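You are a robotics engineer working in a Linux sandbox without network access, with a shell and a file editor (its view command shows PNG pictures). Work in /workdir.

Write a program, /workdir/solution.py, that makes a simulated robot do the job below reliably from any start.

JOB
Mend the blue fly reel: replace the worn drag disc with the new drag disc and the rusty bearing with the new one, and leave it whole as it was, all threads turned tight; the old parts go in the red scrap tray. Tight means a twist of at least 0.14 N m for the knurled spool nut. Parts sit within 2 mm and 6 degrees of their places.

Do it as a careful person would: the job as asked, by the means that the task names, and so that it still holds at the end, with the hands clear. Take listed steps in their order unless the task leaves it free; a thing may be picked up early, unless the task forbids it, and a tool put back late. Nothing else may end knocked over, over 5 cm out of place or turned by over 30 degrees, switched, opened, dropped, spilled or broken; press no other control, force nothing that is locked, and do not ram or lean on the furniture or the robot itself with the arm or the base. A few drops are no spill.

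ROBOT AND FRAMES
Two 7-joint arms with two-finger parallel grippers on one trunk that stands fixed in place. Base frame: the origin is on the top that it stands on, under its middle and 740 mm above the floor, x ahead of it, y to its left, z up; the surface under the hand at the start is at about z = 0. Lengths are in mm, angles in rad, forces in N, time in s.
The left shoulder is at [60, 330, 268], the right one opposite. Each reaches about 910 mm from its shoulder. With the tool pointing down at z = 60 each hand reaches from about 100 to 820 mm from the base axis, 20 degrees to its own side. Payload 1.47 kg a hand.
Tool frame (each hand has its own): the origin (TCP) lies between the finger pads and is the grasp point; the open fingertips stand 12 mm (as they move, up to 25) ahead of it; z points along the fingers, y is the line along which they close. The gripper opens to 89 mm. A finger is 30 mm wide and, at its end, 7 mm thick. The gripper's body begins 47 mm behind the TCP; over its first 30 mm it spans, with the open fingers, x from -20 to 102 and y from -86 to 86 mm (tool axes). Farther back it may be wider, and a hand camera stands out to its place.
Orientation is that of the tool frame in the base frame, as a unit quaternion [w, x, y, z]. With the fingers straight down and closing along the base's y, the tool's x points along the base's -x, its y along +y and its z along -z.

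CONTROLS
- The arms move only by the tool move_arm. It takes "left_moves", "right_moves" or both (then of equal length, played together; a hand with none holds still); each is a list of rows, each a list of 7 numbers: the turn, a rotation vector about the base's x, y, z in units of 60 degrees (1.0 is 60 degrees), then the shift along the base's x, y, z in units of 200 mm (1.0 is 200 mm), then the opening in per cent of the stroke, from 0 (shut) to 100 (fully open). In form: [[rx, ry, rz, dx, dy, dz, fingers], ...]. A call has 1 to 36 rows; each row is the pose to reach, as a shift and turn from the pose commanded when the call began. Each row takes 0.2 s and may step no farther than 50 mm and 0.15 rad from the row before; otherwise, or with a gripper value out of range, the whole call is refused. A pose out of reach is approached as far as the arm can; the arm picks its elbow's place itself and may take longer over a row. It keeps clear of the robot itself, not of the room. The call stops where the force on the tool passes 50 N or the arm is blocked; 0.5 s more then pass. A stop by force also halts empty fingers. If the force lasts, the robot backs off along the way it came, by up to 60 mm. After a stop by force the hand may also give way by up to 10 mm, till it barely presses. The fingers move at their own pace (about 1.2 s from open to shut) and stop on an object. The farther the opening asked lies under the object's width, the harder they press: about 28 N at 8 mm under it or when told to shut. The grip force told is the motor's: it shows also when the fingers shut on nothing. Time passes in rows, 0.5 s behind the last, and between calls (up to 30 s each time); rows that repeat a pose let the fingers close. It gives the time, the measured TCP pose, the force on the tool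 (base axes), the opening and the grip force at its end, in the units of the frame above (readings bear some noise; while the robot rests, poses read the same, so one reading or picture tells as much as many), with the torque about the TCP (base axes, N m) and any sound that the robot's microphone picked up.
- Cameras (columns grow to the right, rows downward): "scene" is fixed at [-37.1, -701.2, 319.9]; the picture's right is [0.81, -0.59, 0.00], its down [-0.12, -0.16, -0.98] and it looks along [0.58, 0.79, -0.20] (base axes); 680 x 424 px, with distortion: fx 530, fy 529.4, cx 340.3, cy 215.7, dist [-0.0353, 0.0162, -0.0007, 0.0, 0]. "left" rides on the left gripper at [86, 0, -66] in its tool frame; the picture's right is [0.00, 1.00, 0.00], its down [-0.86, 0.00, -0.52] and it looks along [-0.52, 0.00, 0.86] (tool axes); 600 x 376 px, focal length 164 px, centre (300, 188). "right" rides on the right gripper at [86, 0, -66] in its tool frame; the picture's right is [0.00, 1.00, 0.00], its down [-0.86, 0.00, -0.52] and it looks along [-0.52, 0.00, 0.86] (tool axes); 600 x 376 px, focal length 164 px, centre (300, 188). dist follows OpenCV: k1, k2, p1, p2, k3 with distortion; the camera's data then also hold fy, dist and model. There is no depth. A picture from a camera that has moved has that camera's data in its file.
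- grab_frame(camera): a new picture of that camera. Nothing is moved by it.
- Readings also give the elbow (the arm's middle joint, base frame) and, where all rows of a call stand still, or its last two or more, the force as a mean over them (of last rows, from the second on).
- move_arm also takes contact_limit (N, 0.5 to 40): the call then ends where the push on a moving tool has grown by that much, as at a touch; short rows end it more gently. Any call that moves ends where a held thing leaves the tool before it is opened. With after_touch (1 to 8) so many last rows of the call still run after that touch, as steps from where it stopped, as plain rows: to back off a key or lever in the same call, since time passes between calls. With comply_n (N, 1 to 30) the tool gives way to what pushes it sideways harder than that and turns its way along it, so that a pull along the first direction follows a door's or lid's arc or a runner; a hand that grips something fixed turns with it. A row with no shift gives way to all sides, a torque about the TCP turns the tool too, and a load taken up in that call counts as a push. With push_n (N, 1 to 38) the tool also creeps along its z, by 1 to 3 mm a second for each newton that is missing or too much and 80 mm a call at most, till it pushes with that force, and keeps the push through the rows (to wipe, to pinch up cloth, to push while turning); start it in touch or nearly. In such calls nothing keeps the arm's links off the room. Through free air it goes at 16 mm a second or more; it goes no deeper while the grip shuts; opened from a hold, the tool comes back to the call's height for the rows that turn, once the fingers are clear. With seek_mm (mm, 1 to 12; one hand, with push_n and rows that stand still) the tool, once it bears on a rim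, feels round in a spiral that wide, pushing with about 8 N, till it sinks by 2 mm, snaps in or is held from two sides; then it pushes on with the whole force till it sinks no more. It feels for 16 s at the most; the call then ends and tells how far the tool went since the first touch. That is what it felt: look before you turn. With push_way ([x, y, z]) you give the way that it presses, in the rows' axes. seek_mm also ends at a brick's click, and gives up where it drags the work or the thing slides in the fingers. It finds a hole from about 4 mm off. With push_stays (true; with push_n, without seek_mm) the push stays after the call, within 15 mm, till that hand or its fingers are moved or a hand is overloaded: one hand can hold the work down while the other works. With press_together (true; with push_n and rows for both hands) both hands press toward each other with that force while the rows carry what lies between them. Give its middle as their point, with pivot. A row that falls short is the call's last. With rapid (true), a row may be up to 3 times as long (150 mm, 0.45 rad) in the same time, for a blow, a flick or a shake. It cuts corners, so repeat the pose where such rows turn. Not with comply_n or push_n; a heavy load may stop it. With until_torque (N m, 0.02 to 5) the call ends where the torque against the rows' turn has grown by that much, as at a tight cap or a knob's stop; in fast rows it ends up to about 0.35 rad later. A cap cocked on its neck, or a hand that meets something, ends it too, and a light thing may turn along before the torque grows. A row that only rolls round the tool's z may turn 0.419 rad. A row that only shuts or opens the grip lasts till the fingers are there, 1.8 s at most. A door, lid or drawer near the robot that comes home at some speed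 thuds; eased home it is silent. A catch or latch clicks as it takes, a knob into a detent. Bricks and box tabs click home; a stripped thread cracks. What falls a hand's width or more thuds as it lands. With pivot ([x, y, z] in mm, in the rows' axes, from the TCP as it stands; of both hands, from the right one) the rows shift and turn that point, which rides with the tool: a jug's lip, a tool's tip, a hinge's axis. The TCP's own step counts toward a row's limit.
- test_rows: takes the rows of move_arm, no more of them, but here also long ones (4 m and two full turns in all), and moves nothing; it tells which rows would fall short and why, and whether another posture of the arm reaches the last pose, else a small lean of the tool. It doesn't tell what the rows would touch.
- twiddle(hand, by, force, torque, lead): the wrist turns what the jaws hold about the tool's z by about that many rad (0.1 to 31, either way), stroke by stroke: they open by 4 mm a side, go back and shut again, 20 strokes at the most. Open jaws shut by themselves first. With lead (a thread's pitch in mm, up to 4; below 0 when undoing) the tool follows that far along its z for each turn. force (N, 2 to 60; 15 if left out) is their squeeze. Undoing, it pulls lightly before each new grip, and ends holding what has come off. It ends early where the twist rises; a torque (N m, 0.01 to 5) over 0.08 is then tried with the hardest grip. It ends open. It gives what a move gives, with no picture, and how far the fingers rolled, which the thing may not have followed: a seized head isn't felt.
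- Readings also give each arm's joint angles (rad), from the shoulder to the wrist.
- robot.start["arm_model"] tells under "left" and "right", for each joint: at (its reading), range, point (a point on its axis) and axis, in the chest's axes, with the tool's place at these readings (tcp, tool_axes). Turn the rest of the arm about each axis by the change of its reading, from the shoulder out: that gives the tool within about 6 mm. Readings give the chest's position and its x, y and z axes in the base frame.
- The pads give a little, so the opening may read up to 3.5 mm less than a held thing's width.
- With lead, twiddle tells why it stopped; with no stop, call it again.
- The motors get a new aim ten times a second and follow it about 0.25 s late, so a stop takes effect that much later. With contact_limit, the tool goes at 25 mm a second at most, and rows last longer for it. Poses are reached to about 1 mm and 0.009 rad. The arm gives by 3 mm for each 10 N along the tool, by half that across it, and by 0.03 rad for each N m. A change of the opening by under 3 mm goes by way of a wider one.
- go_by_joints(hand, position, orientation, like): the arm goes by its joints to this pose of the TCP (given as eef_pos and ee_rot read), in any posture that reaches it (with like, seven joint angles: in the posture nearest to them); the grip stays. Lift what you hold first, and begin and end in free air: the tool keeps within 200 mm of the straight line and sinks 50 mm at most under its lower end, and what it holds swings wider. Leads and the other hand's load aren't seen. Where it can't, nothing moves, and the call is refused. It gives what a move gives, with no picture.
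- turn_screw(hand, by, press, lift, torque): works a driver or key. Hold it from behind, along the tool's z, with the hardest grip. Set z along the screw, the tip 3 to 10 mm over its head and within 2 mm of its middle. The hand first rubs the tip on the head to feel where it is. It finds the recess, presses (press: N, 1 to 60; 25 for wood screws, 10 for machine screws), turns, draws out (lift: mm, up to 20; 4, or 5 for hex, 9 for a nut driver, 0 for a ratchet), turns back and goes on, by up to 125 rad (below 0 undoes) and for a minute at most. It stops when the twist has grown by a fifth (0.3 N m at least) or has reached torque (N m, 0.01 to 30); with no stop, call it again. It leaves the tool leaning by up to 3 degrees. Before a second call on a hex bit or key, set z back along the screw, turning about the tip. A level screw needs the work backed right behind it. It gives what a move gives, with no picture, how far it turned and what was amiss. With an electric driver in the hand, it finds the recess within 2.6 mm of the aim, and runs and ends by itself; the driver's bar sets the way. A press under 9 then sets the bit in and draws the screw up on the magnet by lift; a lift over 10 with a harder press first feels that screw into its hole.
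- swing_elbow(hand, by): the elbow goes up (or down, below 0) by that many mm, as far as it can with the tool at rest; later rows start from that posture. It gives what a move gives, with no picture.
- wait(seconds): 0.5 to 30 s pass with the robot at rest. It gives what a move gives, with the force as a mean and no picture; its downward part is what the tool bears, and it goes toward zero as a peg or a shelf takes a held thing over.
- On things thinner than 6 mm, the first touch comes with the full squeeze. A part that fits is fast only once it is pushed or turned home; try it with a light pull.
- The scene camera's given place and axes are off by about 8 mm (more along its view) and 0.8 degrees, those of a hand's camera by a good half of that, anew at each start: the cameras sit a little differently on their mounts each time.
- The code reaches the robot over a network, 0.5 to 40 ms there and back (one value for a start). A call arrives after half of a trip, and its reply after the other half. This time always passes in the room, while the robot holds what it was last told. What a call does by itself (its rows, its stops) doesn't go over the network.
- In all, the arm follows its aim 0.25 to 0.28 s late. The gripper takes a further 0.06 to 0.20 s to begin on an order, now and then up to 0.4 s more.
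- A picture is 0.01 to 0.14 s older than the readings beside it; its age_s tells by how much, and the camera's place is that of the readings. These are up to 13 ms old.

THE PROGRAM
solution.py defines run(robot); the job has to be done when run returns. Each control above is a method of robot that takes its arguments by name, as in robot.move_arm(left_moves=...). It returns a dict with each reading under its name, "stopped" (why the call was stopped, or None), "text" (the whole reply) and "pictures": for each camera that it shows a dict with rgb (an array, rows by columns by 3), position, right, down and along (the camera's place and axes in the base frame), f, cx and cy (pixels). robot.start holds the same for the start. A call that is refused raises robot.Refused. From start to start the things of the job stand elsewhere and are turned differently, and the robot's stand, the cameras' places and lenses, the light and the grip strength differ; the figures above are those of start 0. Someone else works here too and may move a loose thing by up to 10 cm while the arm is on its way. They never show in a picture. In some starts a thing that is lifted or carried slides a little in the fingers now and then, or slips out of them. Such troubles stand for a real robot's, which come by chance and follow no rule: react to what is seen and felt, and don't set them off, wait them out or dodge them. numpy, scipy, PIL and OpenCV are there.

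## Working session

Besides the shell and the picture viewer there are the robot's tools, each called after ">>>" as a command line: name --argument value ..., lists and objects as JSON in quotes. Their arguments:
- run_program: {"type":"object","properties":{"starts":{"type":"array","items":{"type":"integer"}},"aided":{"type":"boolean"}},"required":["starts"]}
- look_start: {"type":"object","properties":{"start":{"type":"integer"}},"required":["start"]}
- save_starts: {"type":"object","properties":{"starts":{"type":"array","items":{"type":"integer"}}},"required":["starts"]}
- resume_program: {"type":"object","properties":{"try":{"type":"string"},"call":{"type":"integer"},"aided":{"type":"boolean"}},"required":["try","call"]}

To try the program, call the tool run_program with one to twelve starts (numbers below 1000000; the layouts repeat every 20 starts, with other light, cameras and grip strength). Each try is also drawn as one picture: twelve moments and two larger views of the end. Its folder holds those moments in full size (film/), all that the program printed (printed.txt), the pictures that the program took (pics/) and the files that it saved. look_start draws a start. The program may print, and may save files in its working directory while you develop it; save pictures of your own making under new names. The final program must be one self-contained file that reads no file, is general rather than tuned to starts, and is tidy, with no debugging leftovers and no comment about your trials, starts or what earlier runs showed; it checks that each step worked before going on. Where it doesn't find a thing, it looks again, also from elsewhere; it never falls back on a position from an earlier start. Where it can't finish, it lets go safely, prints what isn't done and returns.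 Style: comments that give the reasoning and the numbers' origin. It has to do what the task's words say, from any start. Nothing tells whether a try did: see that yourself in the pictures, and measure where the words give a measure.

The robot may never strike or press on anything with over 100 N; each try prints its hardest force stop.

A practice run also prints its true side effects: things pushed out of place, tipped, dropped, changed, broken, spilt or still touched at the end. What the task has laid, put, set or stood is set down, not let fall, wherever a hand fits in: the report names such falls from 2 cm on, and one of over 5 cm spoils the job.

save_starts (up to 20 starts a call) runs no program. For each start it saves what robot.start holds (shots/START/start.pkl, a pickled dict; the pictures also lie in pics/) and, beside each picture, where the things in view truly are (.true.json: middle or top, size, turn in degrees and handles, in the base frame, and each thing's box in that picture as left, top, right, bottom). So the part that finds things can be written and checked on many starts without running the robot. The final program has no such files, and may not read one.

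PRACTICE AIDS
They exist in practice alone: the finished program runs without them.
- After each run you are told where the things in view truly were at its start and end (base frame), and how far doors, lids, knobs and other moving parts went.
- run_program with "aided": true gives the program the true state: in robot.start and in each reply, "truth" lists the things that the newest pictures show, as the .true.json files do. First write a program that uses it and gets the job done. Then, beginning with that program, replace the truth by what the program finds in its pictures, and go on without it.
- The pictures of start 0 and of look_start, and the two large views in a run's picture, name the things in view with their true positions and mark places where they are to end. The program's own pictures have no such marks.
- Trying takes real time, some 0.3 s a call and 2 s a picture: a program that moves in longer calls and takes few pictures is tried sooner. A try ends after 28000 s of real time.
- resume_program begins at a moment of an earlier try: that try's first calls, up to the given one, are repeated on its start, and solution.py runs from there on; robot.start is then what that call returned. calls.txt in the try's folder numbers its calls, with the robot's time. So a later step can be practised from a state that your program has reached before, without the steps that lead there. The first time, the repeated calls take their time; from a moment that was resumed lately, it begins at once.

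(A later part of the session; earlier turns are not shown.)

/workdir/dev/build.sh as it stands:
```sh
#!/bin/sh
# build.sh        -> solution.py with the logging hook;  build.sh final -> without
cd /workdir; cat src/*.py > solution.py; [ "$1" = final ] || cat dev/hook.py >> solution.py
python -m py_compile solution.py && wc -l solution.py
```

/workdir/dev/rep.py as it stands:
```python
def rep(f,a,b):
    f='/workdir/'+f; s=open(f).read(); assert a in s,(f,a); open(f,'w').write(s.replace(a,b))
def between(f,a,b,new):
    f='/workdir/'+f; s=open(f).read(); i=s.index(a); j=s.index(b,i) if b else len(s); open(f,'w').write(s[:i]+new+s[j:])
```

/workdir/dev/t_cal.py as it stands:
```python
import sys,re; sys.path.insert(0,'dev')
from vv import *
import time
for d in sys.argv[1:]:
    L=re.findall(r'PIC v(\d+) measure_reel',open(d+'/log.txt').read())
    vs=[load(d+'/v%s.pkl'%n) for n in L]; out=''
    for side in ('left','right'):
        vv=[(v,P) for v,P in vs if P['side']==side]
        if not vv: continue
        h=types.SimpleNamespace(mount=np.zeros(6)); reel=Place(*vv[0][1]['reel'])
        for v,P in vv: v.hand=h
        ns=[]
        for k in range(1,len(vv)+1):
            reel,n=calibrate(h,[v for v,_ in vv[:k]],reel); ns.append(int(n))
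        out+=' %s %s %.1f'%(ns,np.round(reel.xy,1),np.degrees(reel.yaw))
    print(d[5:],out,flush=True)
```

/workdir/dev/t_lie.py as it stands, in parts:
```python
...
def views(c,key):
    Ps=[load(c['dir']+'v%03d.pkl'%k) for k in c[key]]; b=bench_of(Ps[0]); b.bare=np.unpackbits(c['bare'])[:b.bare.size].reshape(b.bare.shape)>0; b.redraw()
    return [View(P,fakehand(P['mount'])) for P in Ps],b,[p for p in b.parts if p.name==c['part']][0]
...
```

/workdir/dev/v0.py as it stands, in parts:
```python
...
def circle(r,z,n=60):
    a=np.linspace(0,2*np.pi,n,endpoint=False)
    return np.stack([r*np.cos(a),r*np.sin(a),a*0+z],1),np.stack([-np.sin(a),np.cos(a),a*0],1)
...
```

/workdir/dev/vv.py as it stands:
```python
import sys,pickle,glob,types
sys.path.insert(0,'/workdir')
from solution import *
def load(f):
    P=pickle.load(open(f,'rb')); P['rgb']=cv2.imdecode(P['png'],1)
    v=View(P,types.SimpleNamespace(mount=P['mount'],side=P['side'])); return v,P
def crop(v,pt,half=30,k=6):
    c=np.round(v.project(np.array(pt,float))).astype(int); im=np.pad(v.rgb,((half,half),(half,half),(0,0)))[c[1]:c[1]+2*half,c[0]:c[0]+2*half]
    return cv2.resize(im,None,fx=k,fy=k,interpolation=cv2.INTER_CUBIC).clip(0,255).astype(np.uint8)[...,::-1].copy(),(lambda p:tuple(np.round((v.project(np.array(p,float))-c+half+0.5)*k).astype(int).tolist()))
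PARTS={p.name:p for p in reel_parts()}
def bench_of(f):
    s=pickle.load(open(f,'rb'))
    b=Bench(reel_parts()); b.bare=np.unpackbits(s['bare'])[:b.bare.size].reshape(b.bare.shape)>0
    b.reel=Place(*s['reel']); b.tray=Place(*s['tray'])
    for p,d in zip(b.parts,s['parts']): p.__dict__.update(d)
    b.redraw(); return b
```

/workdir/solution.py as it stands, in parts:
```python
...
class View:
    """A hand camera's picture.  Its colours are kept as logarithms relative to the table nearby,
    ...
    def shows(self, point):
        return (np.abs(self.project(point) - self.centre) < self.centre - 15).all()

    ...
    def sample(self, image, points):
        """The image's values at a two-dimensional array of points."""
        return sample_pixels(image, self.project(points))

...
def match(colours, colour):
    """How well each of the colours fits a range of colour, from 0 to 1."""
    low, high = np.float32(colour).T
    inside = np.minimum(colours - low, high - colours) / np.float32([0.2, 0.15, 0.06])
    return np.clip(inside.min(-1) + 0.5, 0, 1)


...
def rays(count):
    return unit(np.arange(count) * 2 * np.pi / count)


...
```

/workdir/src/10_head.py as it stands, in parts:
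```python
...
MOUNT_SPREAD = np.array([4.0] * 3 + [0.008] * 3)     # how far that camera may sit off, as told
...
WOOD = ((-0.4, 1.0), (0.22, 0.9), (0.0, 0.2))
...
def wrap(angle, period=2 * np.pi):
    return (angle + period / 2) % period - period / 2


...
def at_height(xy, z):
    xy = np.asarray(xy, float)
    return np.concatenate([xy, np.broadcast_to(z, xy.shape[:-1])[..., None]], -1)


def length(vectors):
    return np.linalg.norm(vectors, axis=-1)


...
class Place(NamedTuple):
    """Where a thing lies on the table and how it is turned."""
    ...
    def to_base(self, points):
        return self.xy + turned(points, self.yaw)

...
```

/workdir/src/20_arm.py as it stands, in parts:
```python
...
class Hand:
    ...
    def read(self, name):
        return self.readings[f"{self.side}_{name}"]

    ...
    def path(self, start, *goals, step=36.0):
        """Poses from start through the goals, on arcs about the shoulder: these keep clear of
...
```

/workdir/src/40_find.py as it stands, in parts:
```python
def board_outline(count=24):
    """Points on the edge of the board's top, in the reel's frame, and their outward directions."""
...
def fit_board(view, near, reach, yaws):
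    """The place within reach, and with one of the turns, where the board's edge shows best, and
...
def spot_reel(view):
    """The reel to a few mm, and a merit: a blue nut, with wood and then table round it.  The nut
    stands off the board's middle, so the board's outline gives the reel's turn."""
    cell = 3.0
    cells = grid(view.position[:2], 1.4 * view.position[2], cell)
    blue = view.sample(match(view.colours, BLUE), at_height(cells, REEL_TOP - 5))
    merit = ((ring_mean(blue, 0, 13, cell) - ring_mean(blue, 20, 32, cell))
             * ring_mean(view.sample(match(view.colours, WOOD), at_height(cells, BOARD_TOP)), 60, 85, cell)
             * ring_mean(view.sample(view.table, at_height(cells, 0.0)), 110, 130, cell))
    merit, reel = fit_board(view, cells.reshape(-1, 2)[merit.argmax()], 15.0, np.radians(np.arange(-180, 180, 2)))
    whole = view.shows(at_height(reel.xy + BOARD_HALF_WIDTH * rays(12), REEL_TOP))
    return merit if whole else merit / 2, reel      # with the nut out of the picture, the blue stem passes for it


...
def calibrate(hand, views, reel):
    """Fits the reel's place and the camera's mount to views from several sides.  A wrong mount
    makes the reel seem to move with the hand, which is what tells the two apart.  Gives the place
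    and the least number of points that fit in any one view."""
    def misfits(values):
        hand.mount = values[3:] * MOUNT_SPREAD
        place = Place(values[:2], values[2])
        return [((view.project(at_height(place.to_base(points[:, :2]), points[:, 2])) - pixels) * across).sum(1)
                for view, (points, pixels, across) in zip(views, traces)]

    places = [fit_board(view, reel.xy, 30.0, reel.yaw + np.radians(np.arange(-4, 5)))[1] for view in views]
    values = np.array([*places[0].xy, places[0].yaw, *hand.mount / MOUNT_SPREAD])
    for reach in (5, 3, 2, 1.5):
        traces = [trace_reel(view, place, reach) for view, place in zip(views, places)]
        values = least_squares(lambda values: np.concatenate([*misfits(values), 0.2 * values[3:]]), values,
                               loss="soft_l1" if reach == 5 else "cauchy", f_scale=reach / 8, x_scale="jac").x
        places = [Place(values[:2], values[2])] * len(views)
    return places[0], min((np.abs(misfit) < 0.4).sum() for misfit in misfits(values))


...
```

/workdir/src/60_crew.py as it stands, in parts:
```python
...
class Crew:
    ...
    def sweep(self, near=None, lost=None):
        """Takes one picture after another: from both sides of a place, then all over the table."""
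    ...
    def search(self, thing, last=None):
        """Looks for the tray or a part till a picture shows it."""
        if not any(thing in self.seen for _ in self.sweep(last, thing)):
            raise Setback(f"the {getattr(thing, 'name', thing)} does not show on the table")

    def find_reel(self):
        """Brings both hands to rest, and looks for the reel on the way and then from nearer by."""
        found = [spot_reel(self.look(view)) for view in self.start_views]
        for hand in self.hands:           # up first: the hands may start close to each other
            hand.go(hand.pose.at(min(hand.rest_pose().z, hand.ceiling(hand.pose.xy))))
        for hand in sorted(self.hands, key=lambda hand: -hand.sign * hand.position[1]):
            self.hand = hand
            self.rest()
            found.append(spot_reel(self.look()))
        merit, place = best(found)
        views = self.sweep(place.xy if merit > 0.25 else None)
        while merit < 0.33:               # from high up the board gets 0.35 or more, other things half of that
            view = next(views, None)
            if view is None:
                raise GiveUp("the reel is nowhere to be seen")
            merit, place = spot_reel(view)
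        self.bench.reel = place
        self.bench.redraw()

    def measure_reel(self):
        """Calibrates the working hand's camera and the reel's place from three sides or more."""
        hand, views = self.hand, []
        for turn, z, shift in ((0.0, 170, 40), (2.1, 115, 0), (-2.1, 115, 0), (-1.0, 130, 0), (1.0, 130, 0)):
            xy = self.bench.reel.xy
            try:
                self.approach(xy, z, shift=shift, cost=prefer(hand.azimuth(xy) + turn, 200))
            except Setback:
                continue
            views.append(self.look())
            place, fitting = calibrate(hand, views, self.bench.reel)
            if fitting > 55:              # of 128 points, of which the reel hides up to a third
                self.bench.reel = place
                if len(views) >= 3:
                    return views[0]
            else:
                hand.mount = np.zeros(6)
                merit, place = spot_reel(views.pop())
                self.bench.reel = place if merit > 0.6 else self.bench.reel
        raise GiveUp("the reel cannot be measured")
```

```bash
cd /workdir; export OMP_NUM_THREADS=1; dev/build.sh; cut -c1-200 runs/038_start347/log.txt | sed -E 's/el \[[^]]*\] j \[[^]]*\]//' | grep -v ELB | tail -32; python - <<'E'
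import sys; sys.path.insert(0,'dev')
from vv import *
for f in sorted(glob.glob('runs/038_start347/v*.pkl')):
    v,P=load(f)
    m,p=spot_reel(v)
    print(f[-8:],round(float(m),2),np.round(p.xy,1),round(np.degrees(p.yaw)),P['reel'])
    if P['reel']:
        v.hand.mount=np.zeros(6)
        print('   ',calibrate(v.hand,[v],Place(*P['reel'])))
E
```

```text
2048 solution.py
[4 12]   . move_arm l left_mo=20 [415.4, 278.3, 500.1] h-52 F [0.6, 0.1, 0.2] g 88.8  
[5 14]   . move_arm l left_mo=8 [418.2, 297.6, 499.5] h-5 F [0.2, 1.3, 0.0] g 88.8  
[7 15] PIC v001 find_reel 
[7 15]    sees (unseen new bearing [682.0, 201.0, 4.0] t0) | tray [200.0, 141.0]
[7 15] REST right
[9 22]   . move_arm r right_m=20 contact=10 [379.7, -97.6, 500.5] h52 F [0.0, 0.3, -0.7] g 88.8  
[10 32]   . move_arm r right_m=15 contact=10 [420.2, -296.8, 500.6] h5 F [1.1, 0.1, -0.1] g 88.8  
[12 33] PIC v002 find_reel 
[12 33]    sees (unseen new drag disc [692.0, -156.0, 5.0] t0) | tray [190.0, 152.0]
[12 33] REST right
[14 37]   . move_arm r right_m=3 contact=10 [419.4, -297.1, 500.3] h5 F [0.1, 0.3, -0.2] g 88.8  
[14 37] MEASURE_REEL left
[16 41]   . move_arm l left_mo=14 [456.9, 72.9, 172.0] h-33 F [-0.4, -0.5, -0.2] g 88.8  
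[18 42] PIC v003 measure_reel 
[18 42]    sees 
[20 48]   . move_arm l left_mo=20 [494.5, 40.0, 114.3] h90 F [-0.6, -0.3, -0.8] g 88.8  
[22 49] PIC v004 measure_reel 
[22 49]    sees 
[24 56]   . move_arm l left_mo=20 [494.6, 40.7, 114.9] h-40 F [-0.4, 0.5, 0.1] g 88.8  
[25 60]   . move_arm l left_mo=17 [494.0, 40.2, 115.1] h-150 F [-0.3, -0.1, 0.6] g 88.8  
[27 61] PIC v005 measure_reel 
[27 61]    sees 
[29 67]   . move_arm l left_mo=11 [493.1, 39.9, 129.8] h-90 F [-0.1, -0.4, -0.3] g 88.8  
[31 68] PIC v006 measure_reel 
[31 68]    sees 
[33 75]   . move_arm l left_mo=20 [510.3, 42.1, 129.7] h30 F [0.0, -1.1, 0.8] g 88.8  
[35 76] PIC v007 measure_reel 
[35 76]    sees (unseen new bearing [682.0, 201.0, 4.0] t0)
[35 76] !! measure_reel GiveUp('the reel cannot be measured')
[35 76] REST left
[37 83]   . move_arm l left_mo=16 [418.9, 298.1, 500.0] h-5 F [0.3, 0.3, 0.3] g 88.8  
[37 83] END cpu 23
v001.pkl 0.42 [513.9  57. ] -180 None
v002.pkl 0.73 [491.3  51.7] 90 None
v003.pkl 0.29 [495.7  41.1] 90 (array([491.3,  51.7]), np.float64(1.5707963267948966))
    (Place(xy=array([494.36928784,  40.14360273]), yaw=np.float64(1.5826568565422598)), np.int64(58))
v004.pkl 0.42 [486.8  45.1] -90 (array([494.36928784,  40.14360273]), np.float64(1.5826568565422598))
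    (Place(xy=array([480.10649742,  57.2288905 ]), yaw=np.float64(1.555324779305866)), np.int64(39))
v005.pkl 0.62 [492.2  40.2] 92 (array([494.36928784,  40.14360273]), np.float64(1.5826568565422598))
    (Place(xy=array([491.93454293,  38.16741479]), yaw=np.float64(1.576262073534215)), np.int64(61))
v006.pkl 0.64 [510.1  41.8] 90 (array([492.2,  40.2]), np.float64(1.6057029118347832))
    (Place(xy=array([525.57001021,  40.67268427]), yaw=np.float64(1.5433431065056502)), np.int64(64))
v007.pkl 0.42 [506.8  41.4] 92 (array([510.1,  41.8]), np.float64(1.5707963267948966))
    (Place(xy=array([508.26860159,  33.11624596]), yaw=np.float64(1.6073137012197145)), np.int64(44))
```

```bash
cd /workdir; grep -E "SEATED .*like|STEP|DROP|!! (pick|fit|salv|scrap)" runs/038_start358/log.txt | cut -c1-260 | tail -32
```

```text
[156 471] DROP rusty bearing at d=91 ('-> d=151', [217.0, 200.0, 4.0], [0.0, 7.0], 'tilt', 0)
[156 471] !! scrap Setback('the rusty bearing has left the fingers')
[237 604] !! pick Setback('the fingers met something on their way down')
[237 604] !! scrap Setback('the fingers met something on their way down')
[313 733] STEP clutch plate cpu 94
[332 761] DROP clutch plate at d=42 ('-> d=26', [216.0, 32.0, 40.0], [12.0, 68.0], 'tilt', 135)
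[407 884] STEP worn drag disc cpu 125
[427 921] DROP worn drag disc at d=80 ('-> d=122', [247.0, 162.0, 5.0], [0.0, 9.0], 'tilt', 180)
[427 921] !! scrap Setback('the worn drag disc has left the fingers')
[552 1133] !! salvage Setback('the fingers did not close on the worn drag disc')
[694 1381] !! scrap Setback('the worn drag disc does not show in the tray')
[955 1865] STEP new drag disc cpu 283
[987 1920] DROP new drag disc at d=32 ('-> d=17', [192.0, 34.0, 50.0], [17.0, 83.0], 'tilt', 90)
[987 1920] !! fit Setback('the new drag disc has left the fingers')
[1100 2142] SEATED new drag disc likeness 0.99 [('new drag ', [198.0, 50.0], [25.0, 34.0], -179.0, 0)]
[1100 2142] STEP clutch plate cpu 321
[1130 2192] DROP clutch plate at d=31 ('-> d=24', [188.0, 72.0, 48.0], [29.0, 67.0], 'tilt', 25)
[1130 2192] !! fit Setback('the clutch plate has left the fingers')
[1166 2251] !! salvage Setback('the fingers met something on their way down')
[1257 2398] !! fit Setback('the clutch plate has left the fingers')
[1446 2777] SEATED clutch plate likeness 1.00 [('clutch pl', [198.0, 50.0], [33.0, 44.0], 148.0, 0)]
[1446 2777] STEP new bearing cpu 436
[1472 2817] DROP new bearing at d=74 ('-> d=73', [212.0, -21.0, 23.0], [8.0, 38.0], 'tilt', 90)
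[1472 2817] !! fit Setback('the new bearing has left the fingers')
[1574 3002] SEATED new bearing likeness 0.80 [('clutch pl', [198.0, 50.0], [33.0, 44.0], 148.0, 0), ('new beari', [198.0, 50.0], [44.0, 51.0], 14.0, 180)]
[1574 3002] STEP spool cpu 482
[1603 3045] DROP spool at d=32 ('-> d=141', [219.0, 190.0, 24.0], [0.0, 49.0], 'tilt', 0)
[1603 3045] !! fit Setback('the spool has left the fingers')
[1683 3185] SEATED spool likeness 0.89 [('clutch pl', [198.0, 50.0], [33.0, 44.0], 148.0, 0), ('new beari', [198.0, 50.0], [44.0, 51.0], 14.0, 180), ('reel spoo', [198.0, 50.0], [27.0, 76.0], -90.0, 0)]
[1683 3185] STEP spool nut cpu 524
[1712 3232] DROP spool nut at d=66 ('-> d=71', [187.0, -20.0, 18.0], [12.0, 24.0], 'tilt', 0)
[1823 3547] STEP spool cpu 555
```

```bash
cd /workdir; python - <<'E'
import cv2,numpy as np,glob
fs=sorted(glob.glob('runs/038_start347/pics/*t.png')); print(fs)
ims=[cv2.imread(n) for n in (fs[1],fs[3],fs[4],fs[6])]
cv2.imwrite('pics/t.png',np.vstack([np.hstack(ims[:2]),np.hstack(ims[2:])]))
E
dev/rl 038.358 | awk '$1>1125 && $1<1450' | grep -v " n1 "
```

```text
['runs/038_start347/pics/000_left.png', 'runs/038_start347/pics/000_right.png', 'runs/038_start347/pics/009_left.png', 'runs/038_start347/pics/016_right.png', 'runs/038_start347/pics/023_left.png', 'runs/038_start347/pics/028_left.png', 'runs/038_start347/pics/034_left.png', 'runs/038_start347/pics/039_left.png', 'runs/038_start347/pics/045_left.png']
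1130 DROP clutch plate at d=31 ('-> d=24',[188,72,48],[29,67],'tilt',25)
1160  L 19 n6 m 0.48 [186.2,73.8,43.3] tilt 25 dir -66 TRUE [188,72,48] t25 err 1.4
1163 GRIP #0 m -31 (best -31) [191.2,62.8,60.8] h114 rel 43 lean 0 -> -24 w47 clear 0.7
1166 !! salvage ('met something on their way down')
1194  L 20 n6 m 0.48 [186.5,73.8,43.4] tilt 26 dir -69 TRUE [188,72,48] t25 err 1.2
1199 GRIP #0 m -46 (best -46) [192.5,58.2,70.2] h-69 rel -140 lean -20 -> 6 w19 clear 6.5
1239  L 21 n6 m 0.86 [267.9,-76,1] tilt 2 dir -175 TRUE [268,-76,6] t0 err 0.8
1284  L 22 n6 m 0.49 [197.1,50,36] tilt 1 dir -163 TRUE [198,50,40] t0 err 1
1288 GRIP #0 m -10 (best -10) [197.1,50,49.5] h32 rel -38 lean 0 -> -2 w47 clear 1.5
1330  L 23 n6 m 0.63 [270.4,-79.2,11.4] tilt 178 dir 147 TRUE [271,-79,15] t0 err 7.8
1333 GRIP #0 m -53 (best -53) [266.4,-77.9,30.3] h162 rel 111 lean -40 -> 66 w47 clear 3.5
1386  L 24 n6 m 0.12 [115.6,-123.6,13.5] tilt 156 dir 115 TRUE [301,-92,6] t0 err 188.6
1418  L 25 n5 m 0.86 [300.8,-91.7,1.2] tilt 2 dir -164 TRUE [301,-92,6] t0 err 0.8
```

View /workdir/pics/t.png

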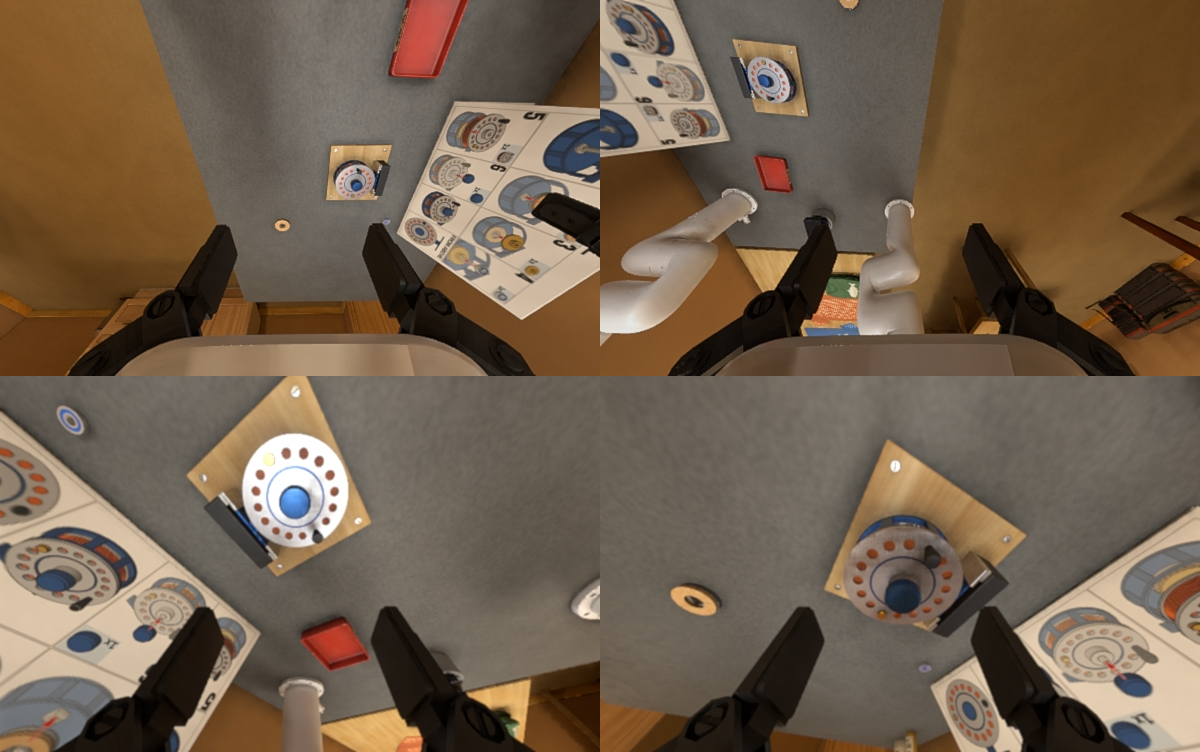

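```bash
cd /workdir; export OMP_NUM_THREADS=1; tr -d ' \n' < runs/038_start347/pics/023_left.json; echo; tr -d ' \n' < runs/038_start347/pics/016_right.json; echo;  tr -d ' \n' < runs/037_start307/pics/016_right.json; echo; python - <<'E'
import sys,json; sys.path.insert(0,'dev')
from vv import *
F=[]
for f in glob.glob('runs/03*/pics/000_left.json')+glob.glob('runs/03*/pics/000_right.json'):
    J=json.load(open(f)); F.append((round(J['f'],1),J['cx'],J['cy'],'dist' in J))
print(sorted(set(F))[::8],max(F))
ims=[]
for n in (3,4,5,6):
    v,P=load('runs/038_start347/v%03d.pkl'%n); v.hand.mount=np.zeros(6)
    im,pr=crop(v,(500,60,20),120,2); R=Place(np.array([500,48.]),np.pi/2)
    for p in at_height(R.to_base(board_outline()[0]),10): cv2.circle(im,pr(p),1,(0,255,0))
    for p in at_height(R.to_base(49.5*rays(40)),56): cv2.circle(im,pr(p),1,(0,0,255))
    ims.append(im); 
    im2=match(v.colours,WOOD); v.rgb=np.dstack([im2*255,v.table*255,0*im2]).astype(np.float32); ims.append(crop(v,(500,60,20),120,2)[0])
cv2.imwrite('pics/t.png',cv2.resize(np.vstack([np.hstack(ims[::2]),np.hstack(ims[1::2])]),None,fx=.75,fy=.75,interpolation=cv2.INTER_AREA))
E
```

```text
{"position":[528.7,26.1,237.6],"right":[-0.5446,-0.8387,0.0018],"down":[-0.7164,0.4663,0.5191],"along":[-0.4361,0.2814,-0.8547],"f":164.3,"cx":300.0,"cy":188.0,"age_s":0.093}
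{"position":[506.3,-288.8,566.4],"right":[0.0935,-0.9956,0.0012],"down":[-0.8542,-0.0796,0.5138],"along":[-0.5115,-0.049,-0.8579],"f":164.3,"cx":300.0,"cy":188.0,"age_s":0.105}
{"position":[502.4,-290.6,564.5],"right":[0.0924,-0.9957,0.0009],"down":[-0.853,-0.0787,0.516],"along":[-0.5137,-0.0484,-0.8566],"f":164.3,"cx":300.0,"cy":188.0,"age_s":0.086}
[(164.3, 300.0, 188.0, False)] (164.3, 300.0, 188.0, False)
```

View /workdir/pics/t.png

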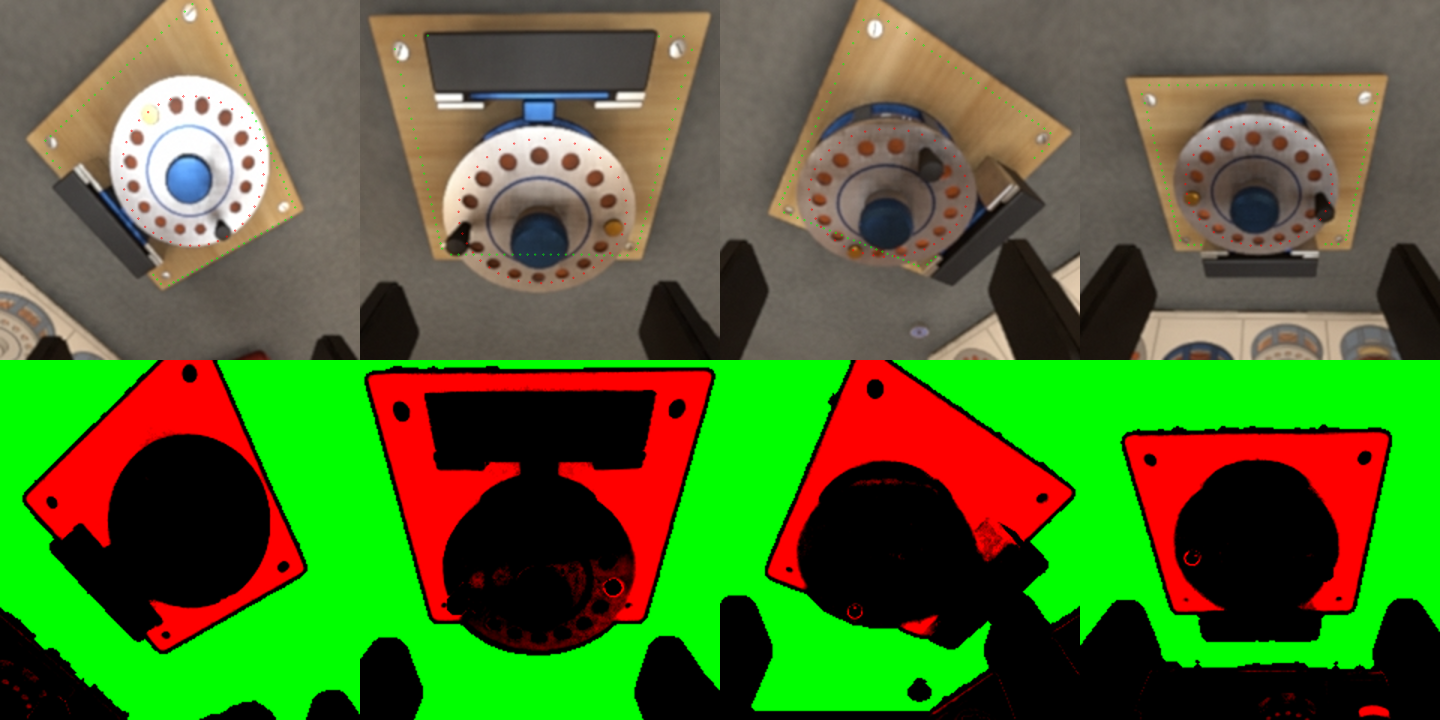

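```bash
cd /workdir; export OMP_NUM_THREADS=1; python - <<'E'
import re,glob,numpy as np
M=[]
for f in glob.glob('runs/0[23]*/log.txt'):
    for m in re.finditer(r'mount (\[.*?\]) (\[.*?\])',open(f).read()): M.append(eval(m[1])+eval(m[2]))
M=np.array(M); print(len(M),M.mean(0).round(2),M.std(0).round(2),M.min(0),M.max(0))
import sys; sys.path.insert(0,'dev')
from rep import *
rep('src/40_find.py','''    places = [fit_board(view, reel.xy, 30.0, reel.yaw + np.radians(np.arange(-4, 5)))[1] for view in views]
''','''    def first_fit(view, forward):
        hand.mount = np.array([0.0, 0.0, forward, 0.0, 0.0, 0.0])
        return fit_board(view, reel.xy, 30.0, reel.yaw + np.radians(np.arange(-4, 5)))

    # The mount is least sure along the view, where it changes the size at which the board shows.
    forward = max(MOUNT_SPREAD[2] * np.linspace(-3, 3, 9), key=lambda forward: first_fit(views[-1], forward)[0])
    places = [first_fit(view, forward)[1] for view in views]
''')
E
```

```text
280 [-0.18  0.09 -0.19  0.06  0.04 -0.03] [2.55 2.65 5.39 0.29 0.32 0.38] [ -5.9   -7.6  -15.4   -0.65  -0.94  -0.91] [ 7.7   7.   15.1   0.82  0.91  1.13]
```

```bash
cd /workdir; export OMP_NUM_THREADS=1; sed -i 's/^MOUNT_SPREAD = .*/MOUNT_SPREAD = np.array([3.0, 3.0, 7.0] + [0.008] * 3)      # how far that camera may sit off, as told/' src/10_head.py; dev/build.sh; cat > dev/t_spot.py <<'E'
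import sys,json; sys.path.insert(0,'dev')
from vv import *
import re
out=[]; D=[]
for d in sorted(glob.glob('runs/03[024678]_start*'))[int(sys.argv[1])::2]:
    s=int(d.split('start')[1])%20; yaw=np.pi/2 if s in (7,9) else 0
    m=re.search(r'\] REEL \[(.*?), (.*?)\] (\S+)',open(d+'/log.txt').read())
    true=np.array([float(m[1]),float(m[2])]) if m else np.array([148,0.] if s==3 else [500,48.])
    if m: yaw=np.radians(float(m[3]))
    R=[]; V=[]
    for side in ('left','right'):
        J=json.load(open(d+'/pics/000_%s.json'%side)); J['rgb']=cv2.imread(d+'/pics/000_%s.png'%side)[...,::-1]
        J['position']=np.array(J['position'])
        V.append(View(J,types.SimpleNamespace(mount=np.zeros(6))))
    V+=[load(d+'/v%03d.pkl'%n)[0] for n in (1,2)]
    for v in V:
        mm,p=spot_reel(v); R.append((round(float(mm),2),round(length(p.xy-true)),round(np.degrees(wrap(p.yaw-yaw)))))
        if v.shows(at_height(true+85*rays(8),78)):
            D.append([float(v.sample(v.colours[...,0],at_height(Place(p.xy,yaw+k*np.pi/2).to_base([[(70,y) for y in range(-35,36,10)]]),50)).mean()) for k in range(4)])
    out.append(R)
print(sorted(max(R) for R in out))
print('wrong',sorted([r for R in out for r in R if r[1]>25 or abs(r[2])>5])[-8:])
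D=np.array(D); print(np.percentile(D[:,0],[0,50,90,100]).round(2),np.percentile(D[:,1:].min(1),[0,10,50,100]).round(2),(D.argmin(1)!=0).sum(),len(D))
E
python dev/t_spot.py 0 > /tmp/a & python dev/t_spot.py 1; wait; cat /tmp/a
```

```text
2054 solution.py
[(0.34, 11, 90), (0.36, 11, -4), (0.37, 6, 0), (0.37, 14, -4), (0.39, 5, 0), (0.39, 15, 90), (0.4, 1, 0), (0.4, 4, -2), (0.41, 12, 0), (0.42, 5, 0), (0.42, 7, 2), (0.44, 4, -1), (0.47, 3, 1), (0.47, 4, 0), (0.49, 2, 0), (0.49, 4, 0), (0.5, 3, 2), (0.5, 4, 0), (0.51, 1, 2), (0.52, 9, 0), (0.53, 10, 0), (0.55, 5, 2), (0.56, 8, 0), (0.57, 2, 0), (0.57, 12, 0), (0.58, 4, 0), (0.59, 3, 0), (0.6, 6, 0), (0.62, 9, 0), (0.7, 3, 0), (0.76, 1, 0), (0.78, 12, 0), (0.79, 5, 0), (0.8, 3, 0), (0.88, 10, 0), (0.92, 2, 0)]
wrong [(0.23, 52, 0), (0.23, 57, 0), (0.24, 69, 0), (0.27, 147, 2), (0.34, 11, 90), (0.34, 15, -91), (0.36, 19, -90), (0.39, 15, 90)]
[-0.93 -0.39 -0.25 -0.13] [-0.55 -0.41 -0.03  0.22] 11 86
[(0.37, 11, 2), (0.37, 13, -2), (0.38, 2, 0), (0.42, 11, -3), (0.42, 12, -2), (0.43, 7, 2), (0.43, 11, 0), (0.44, 4, 0), (0.44, 10, -2), (0.44, 10, 0), (0.44, 15, -3), (0.45, 8, 0), (0.48, 8, 0), (0.51, 2, 0), (0.53, 3, 0), (0.55, 12, -1), (0.57, 2, 0), (0.59, 5, 0), (0.6, 4, -1), (0.6, 4, 1), (0.62, 2, 0), (0.62, 3, 0), (0.68, 4, 0), (0.72, 4, 0), (0.73, 9, 0), (0.77, 8, 0), (0.79, 7, 0), (0.8, 2, 0), (0.8, 3, 0), (0.8, 10, 0), (0.86, 9, -1), (0.91, 5, 0), (0.91, 12, 0), (0.93, 4, 0), (0.94, 6, 0), (0.94, 10, 0)]
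wrong [(0.26, 46, 0), (0.27, 49, 0), (0.28, 21, 89), (0.34, 12, 90), (0.34, 20, 90), (0.36, 13, -90), (0.37, 19, 90), (0.42, 17, 90)]
[-0.85 -0.41 -0.28 -0.23] [-0.55 -0.15 -0.01  0.26] 7 98
```

```bash
cd /workdir; export OMP_NUM_THREADS=1; sed -i 's/\[merit.argmax()\], 15.0, np.radians/[merit.argmax()], 5.0, np.radians/' src/40_find.py; dev/build.sh; sed -i 's/^print(sorted(max(R) for R in out))/print(sorted(max(R) for R in out)[:16])/; $d' dev/t_spot.py; python dev/t_spot.py 0 > /tmp/a & python dev/t_spot.py 1; wait; cat /tmp/a
```

```text
2054 solution.py
[(0.32, 3, 0), (0.35, 2, 0), (0.35, 7, 0), (0.36, 7, 0), (0.37, 4, 2), (0.37, 6, 0), (0.4, 1, 0), (0.4, 4, -2), (0.41, 12, 0), (0.42, 5, 0), (0.42, 7, 2), (0.43, 10, 2), (0.44, 5, -1), (0.47, 3, 0), (0.47, 3, 1), (0.47, 4, 0)]
wrong [(0.13, 245, 82), (0.15, 242, 82), (0.16, 71, 0), (0.17, 8, 90), (0.18, 9, 90), (0.18, 13, -90), (0.18, 56, -2), (0.24, 69, 0)]
[(0.34, 10, 0), (0.37, 11, 2), (0.38, 2, 0), (0.41, 10, 0), (0.41, 15, -1), (0.42, 10, -1), (0.42, 12, 0), (0.43, 7, 2), (0.43, 11, 0), (0.44, 4, 0), (0.44, 10, 0), (0.45, 8, 0), (0.47, 10, -1), (0.48, 8, 0), (0.51, 2, 0), (0.53, 2, 0)]
wrong [(0.15, 75, 2), (0.17, 11, 90), (0.17, 16, 89), (0.18, 57, -2), (0.21, 61, 0), (0.22, 63, 179), (0.22, 63, 180), (0.23, 60, 180)]
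```

```bash
cd /workdir; export OMP_NUM_THREADS=1; python - <<'E'
import sys; sys.path.insert(0,'dev')
from rep import *
rep('src/60_crew.py','''        views = self.sweep(place.xy if merit > 0.25 else None)
        while merit < 0.33:               # from high up the board gets 0.35 or more, other things half of that
''','''        views = self.sweep(place.xy if merit > 0.15 else None)
        while merit < 0.3:                # even from high up, a third of the board's edge shows sharply
''')
rep('src/60_crew.py','if fitting > 55: ','if fitting > 68: ')
E
dev/build.sh; (time python dev/t_cal.py runs/038_* runs/034_start229 runs/034_start22[0-3]) > /tmp/a 2>&1 & python dev/t_cal.py runs/037_* runs/036_start26*; wait; cat /tmp/a
```

```text
2054 solution.py
037_start262  [119, 94, 94] [198.4 -99.8] -0.2 [116, 116, 90] [197.7 -99.5] 0.0
037_start283  [117, 92, 92] [148.3  -0.5] 0.2 [123, 108, 92] [1.482e+02 1.000e-01] 0.4
037_start302  [115, 92, 92] [ 197.4 -100.4] -0.1 [118, 113, 80] [ 198.1 -100.2] 0.5
037_start303  [117, 92, 92] [148.5   0. ] -0.3 [119, 114, 94] [148.1   0.8] -0.2
037_start306  [119, 93, 92] [147.4 -49.9] -0.3 [121, 104, 90] [147.7 -50.3] 0.0
037_start307  [126, 100, 100] [499.8  47.5] 89.6 [111, 88, 86] [500.3  47.6] 89.8
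037_start309  [126, 101, 101] [499.8  47.3] 90.2 [114, 92, 92] [500.2  47.7] 89.5
037_start318  [116, 96, 95] [197.5  50.3] 0.0 [118, 114, 96] [198.1  49.9] 0.2
037_start322  [120, 97, 97] [197.8 -99.4] 0.3 [112, 108, 84] [197.6 -99.9] 0.3
037_start323  [115, 95, 90] [148.   -0.9] -0.2 [123, 111, 95] [148.6  -0.3] 0.2
037_start326  [122, 103, 102] [147.3 -50.2] 0.1 [119, 119, 93] [148.1 -50.3] 0.1
037_start338  [115, 89, 89] [197.1  50.6] -0.6 [119, 115, 93] [197.5  50. ] -0.3
036_start262  [120, 94, 94] [198.5 -99.9] 0.2 [58, 112, 88] [197.6 -99.7] 0.6
036_start263  [116, 93, 93] [147.8  -0.7] -0.5 [122, 111, 93] [148.6  -0.4] 0.2
036_start265  [115, 87, 82] [298.5   0.6] 0.9 [116, 116, 84] [297.6   0.3] 0.4
036_start266  [120, 96, 96] [147.1 -49.9] -0.5 [119, 115, 93] [147.6 -50.4] 0.2
036_start267  [125, 100, 100] [499.3  47.5] 90.0 [116, 91, 91] [500.   47.5] 90.5
036_start269  [126, 98, 94] [500.3  48.4] 90.1 [115, 86, 82] [499.8  47.6] 90.0
038_start340  [113, 88, 87] [348.4  -0.4] 0.2 [116, 116, 84] [348.4   0.6] 0.4
038_start341  [114, 83, 79] [247.8   0.5] 0.0 [115, 109, 89] [247.5   0. ] 0.2
038_start342  [118, 94, 91] [ 197.5 -100.7] -0.2 [116, 116, 88] [ 198.2 -100.5] 0.4
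038_start343  [117, 95, 95] [147.3  -0.2] -0.2 [120, 106, 96] [148.   -0.7] 0.2
038_start344  [111, 93, 93] [298.1   0.5] -0.1 [116, 116, 83] [297.6   0.5] 0.2
038_start346  [118, 104, 103] [147.8 -49.4] 0.3 [119, 117, 92] [147.3 -49.9] 0.1
038_start347  [123, 99, 96, 96, 84] [499.5  47.8] 90.0
038_start348  [117, 79, 78] [248.8 -99.7] -0.1 [109, 109, 84] [248.2 -99.3] 0.5
038_start350  [118, 95, 95] [198.1 -50.2] -0.1 [118, 118, 87] [198.3 -49.6] -0.4
038_start352  [117, 89, 89] [248.1 -49.3] 0.1 [111, 111, 76] [247.4 -49.4] 0.2
038_start355  [116, 87, 88] [ 298.5 -100.3] -0.1 [112, 112, 82] [298.4 -99.4] 0.5
038_start358  [116, 92, 92] [198.1  50.4] -0.3 [117, 113, 90] [197.5  50.3] -0.0
034_start229  [126, 99] [500.7  47.9] 90.0
034_start220  [115, 86, 85] [348.6  -0. ] 0.3 [115, 113, 89] [348.    0.5] -0.1
034_start221  [116, 82, 81] [247.7   0.4] -0.5 [117, 117, 86] [247.7  -0. ] -0.1
034_start222  [117, 92, 92] [198.4 -99.6] -0.4 [117, 115, 87] [197.9 -99.4] -0.0
034_start223  [120, 101, 102] [148.3  -0.6] 0.0 [118, 105, 97] [148.4   0.4] 0.4

real	4m14.207s
user	3m40.290s
sys	0m5.657s
```

```bash
cd /workdir; export OMP_NUM_THREADS=1; python - <<'E'
import sys; sys.path.insert(0,'dev')
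from vv import *
v,P=load('runs/036_start262/v006.pkl'); print(P['side'],P['why'],load('runs/036_start262/v010.pkl')[1]['mount'].round(3))
reel=Place(*P['reel'])
for f in 7*np.linspace(-3,3,9):
    v.hand.mount=np.array([0,0,f,0,0,0.]); m,p=fit_board(v,reel.xy,30.,reel.yaw+np.radians(np.arange(-4,5))); print(f,round(float(m),2),p.xy.round(1),np.degrees(p.yaw).round(1))
print(calibrate(v.hand,[v],reel),v.hand.mount.round(3))
E
dev/sg 038_start358 1160 1167 150; dev/sg 038_start358 1199 1208 150;  dev/sg 038_start358 1248 1258 190; dev/sg 038_start358 1288 1298 150; grep -n "new drag" runs/038_start358/log.txt | awk -F'[][]' '{split($2,a," "); if (a[1]>1130 && a[1]<1450) print}' | cut -c1-200 | head -5
```

```text
left measure_reel [ 2.228e+00 -2.384e+00 -3.965e+00 -1.100e-02  1.000e-03  2.000e-03]
-21.0 0.46 [199.1 -96.7] -0.4
-15.75 0.44 [199.1 -98.2] 0.6
-10.5 0.53 [ 199.1 -102.7] 0.6
-5.25 0.86 [200.6 -99.7] 0.6
0.0 0.88 [200.6 -98.2] 0.6
5.25 0.83 [199.1 -96.7] 0.6
10.5 0.5 [200.6 -92.2] 0.6
15.75 0.49 [202.1 -87.7] -0.4
21.0 0.48 [202.1 -84.7] -0.4
(Place(xy=array([200.00021298, -96.40052591]), yaw=np.float64(0.004740328283990795)), np.int64(120)) [ 0.000e+00  2.510e-01 -2.617e+00 -1.100e-02  1.000e-03  0.000e+00]
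[1160 2229] LIE clutch plate case 19 n6 at [185, 77] merit 0.48 [186.2, 73.8, 43.3] tilt 25 dir -66 TRUE [188, 72, 48] t25 err 1.4 cpu 8
[1160 2229] SALVAGE right clutch plate
[1160 2229] GRIPS right clutch plate
[1162 2244]   . r n19 [191.7, 62.2, 117.2] h114 F [0.8, -0.2, 0.6] g 88.9  
[1162 2244] ELB miss 2
[1163 2245]   . r n1 [191.8, 62.2, 117.1] h114 F [0.3, -0.7, 0.2] g 52.9  
[1163 2245] GRIP #0 merit -31 (best -31) [191.2, 62.8, 60.8] h114 rel 43 lean 0 -> -24 w47 clear 0.7
[1164 2246]   . r n1 [191.5, 62.1, 116] h114 F [0.3, -0.4, 0.1] g 52.9  
[1165 2249]   . r n14 contact=6 [191, 62.9, 75.7] h114 F [0.2, -0.3, -0.2] g 52.9  
[1166 2251]   . r n5 contact=6 [190.3, 64.1, 71.8] h114 F [0.7, 0.5, -0.3] g 52.9  STOP 4: contact; the commanded pose now lies on the row's line, as 
[1166 2251] !! salvage Setback('the fingers met something on their way down')
[1166 2251] !! retrieve Setback('the fingers met something on their way down')
[1166 2251] !! recover Setback('the fingers met something on their way down')
[1166 2251] RECOVER right clutch plate
[1167 2253]   . r n5 contact=15 [189.5, 63.8, 112.5] h114 F [-0.8, 0.5, -0.2] g 52.9  
[1167 2253] RETRIEVE right clutch plate
[1199 2312]   . r n1 [193, 58.5, 117.1] h-69 F [-0.9, -0.1, -0.4] g 24.7  
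[1199 2312] GRIP #0 merit -46 (best -46) [192.5, 58.2, 70.2] h-69 rel -140 lean -20 -> 6 w19 clear 6.5
[1200 2313]   . r n1 [193, 58.5, 117.1] h-69 F [-0.7, -0.3, 0] g 24.7  
[1201 2316]   . r n11 contact=6 [192.1, 58.2, 84.7] h-69 F [0.2, -0.8, 0.3] g 24.7  
[1202 2317]   . r n5 contact=6 [192, 57.4, 71.5] h-69 F [-0.3, -0.8, -0.1] g 24.7  
[1203 2318]   . r n1 [191.2, 58, 70.2] h-69 F [-0.2, 0.7, 0.4] g 24.7  
[1204 2318]   . r n1 [192.9, 57.8, 70.6] h-69 F [0.3, 0.1, 0.3] g 24.7  
[1205 2320]   . r n1 [193, 57.8, 70.6] h-69 F [0.3, 1.1, 0.1] g 18.7  
[1206 2323]   . r n6 contact=15 [193.5, 57.7, 124.6] h-69 F [-0.1, -0.5, -0.5] g 18.7  
[1208 2328]   . r n17 [270.4, -78.7, 51.9] h-93 F [0.4, 0.2, 0.3] g 18.7  
[1208 2328] ELB miss 2
[1248 2387]   . r n3 contact=6 [268, -77.2, 44.3] h135 F [-0.3, 0.2, 0.2] g 32.6  
[1249 2389]   . r n5 contact=6 [268.1, -76.9, 30.4] h135 F [0.7, 0.6, -0.3] g 32.6  
[1250 2390]   . r n1 [268.1, -77, 30.5] h135 F [-0.5, -0.6, -0.1] g 32.6  
[1251 2390]   . r n1 [267.6, -76.2, 30.5] h135 F [-0.5, 0.4, -0.1] g 32.6  
[1252 2392]   . r n1 [267.6, -76.2, 30.5] h135 F [0.1, -0.7, 0.2] g 18.9  
[1253 2392]   . r n2 contact=15 [267.3, -76.7, 42.4] h135 F [0.1, 0.3, -1.5] g 18.9  
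[1255 2394] PIC v170 present HELD true offset [-0.7, -0.1] dz 0.3 tilt 0 yaw -55.0
[1257 2398]   . r n14 [197.6, 51.4, 116.9] h159 F [0.8, 1.1, -0.4] g 9.0  STOP 14: the held thing left the tool
[1257 2398] RECOVER right clutch plate
[1257 2398] RETRIEVE right clutch plate
[1258 2398]   . r n1 contact=20 [198.2, 51.3, 120.7] h159 F [-0.3, 0.6, -0.2] g 9.0  
[1288 2452]   . r n1 [196.9, 50.2, 118] h33 F [0.4, 0.3, 0.3] g 52.4  
[1288 2452] GRIP #0 merit -10 (best -10) [197.1, 50, 49.5] h32 rel -38 lean 0 -> -2 w47 clear 1.5
[1289 2453]   . r n1 [196.9, 50.2, 118] h33 F [0.5, 0.5, 0.3] g 52.4  
[1290 2457]   . r n19 contact=6 [196.1, 49.4, 63.5] h33 F [0.6, 0, 0.3] g 52.4  
[1291 2459]   . r n5 contact=6 [197.7, 50.1, 50.2] h33 F [-0.1, -0.4, -1.1] g 52.4  
[1292 2460]   . r n1 [197.5, 50, 49] h33 F [-0.1, 0.3, 0.4] g 52.4  
[1293 2461]   . r n1 [198.3, 50.3, 49.2] h33 F [1.1, 0.1, 0.2] g 49.5  
[1294 2464]   . r n7 contact=15 [198.9, 50.8, 112.6] h33 F [0, 0.6, -1.2] g 49.5  
[1296 2469]   . r n20 [173.7, -109, 51.1] h79 F [0.3, 0.1, 0.1] g 49.5  
[1297 2473]   . r n20 [270, -79.3, 51.8] h164 F [-0.3, -0.4, -1.1] g 49.5  
[1297 2473] ELB miss 3
[1298 2475]   . r n4 contact=4 [269.4, -78.6, 35.4] h164 F [-0.2, 0.6, -0.6] g 49.5  
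```

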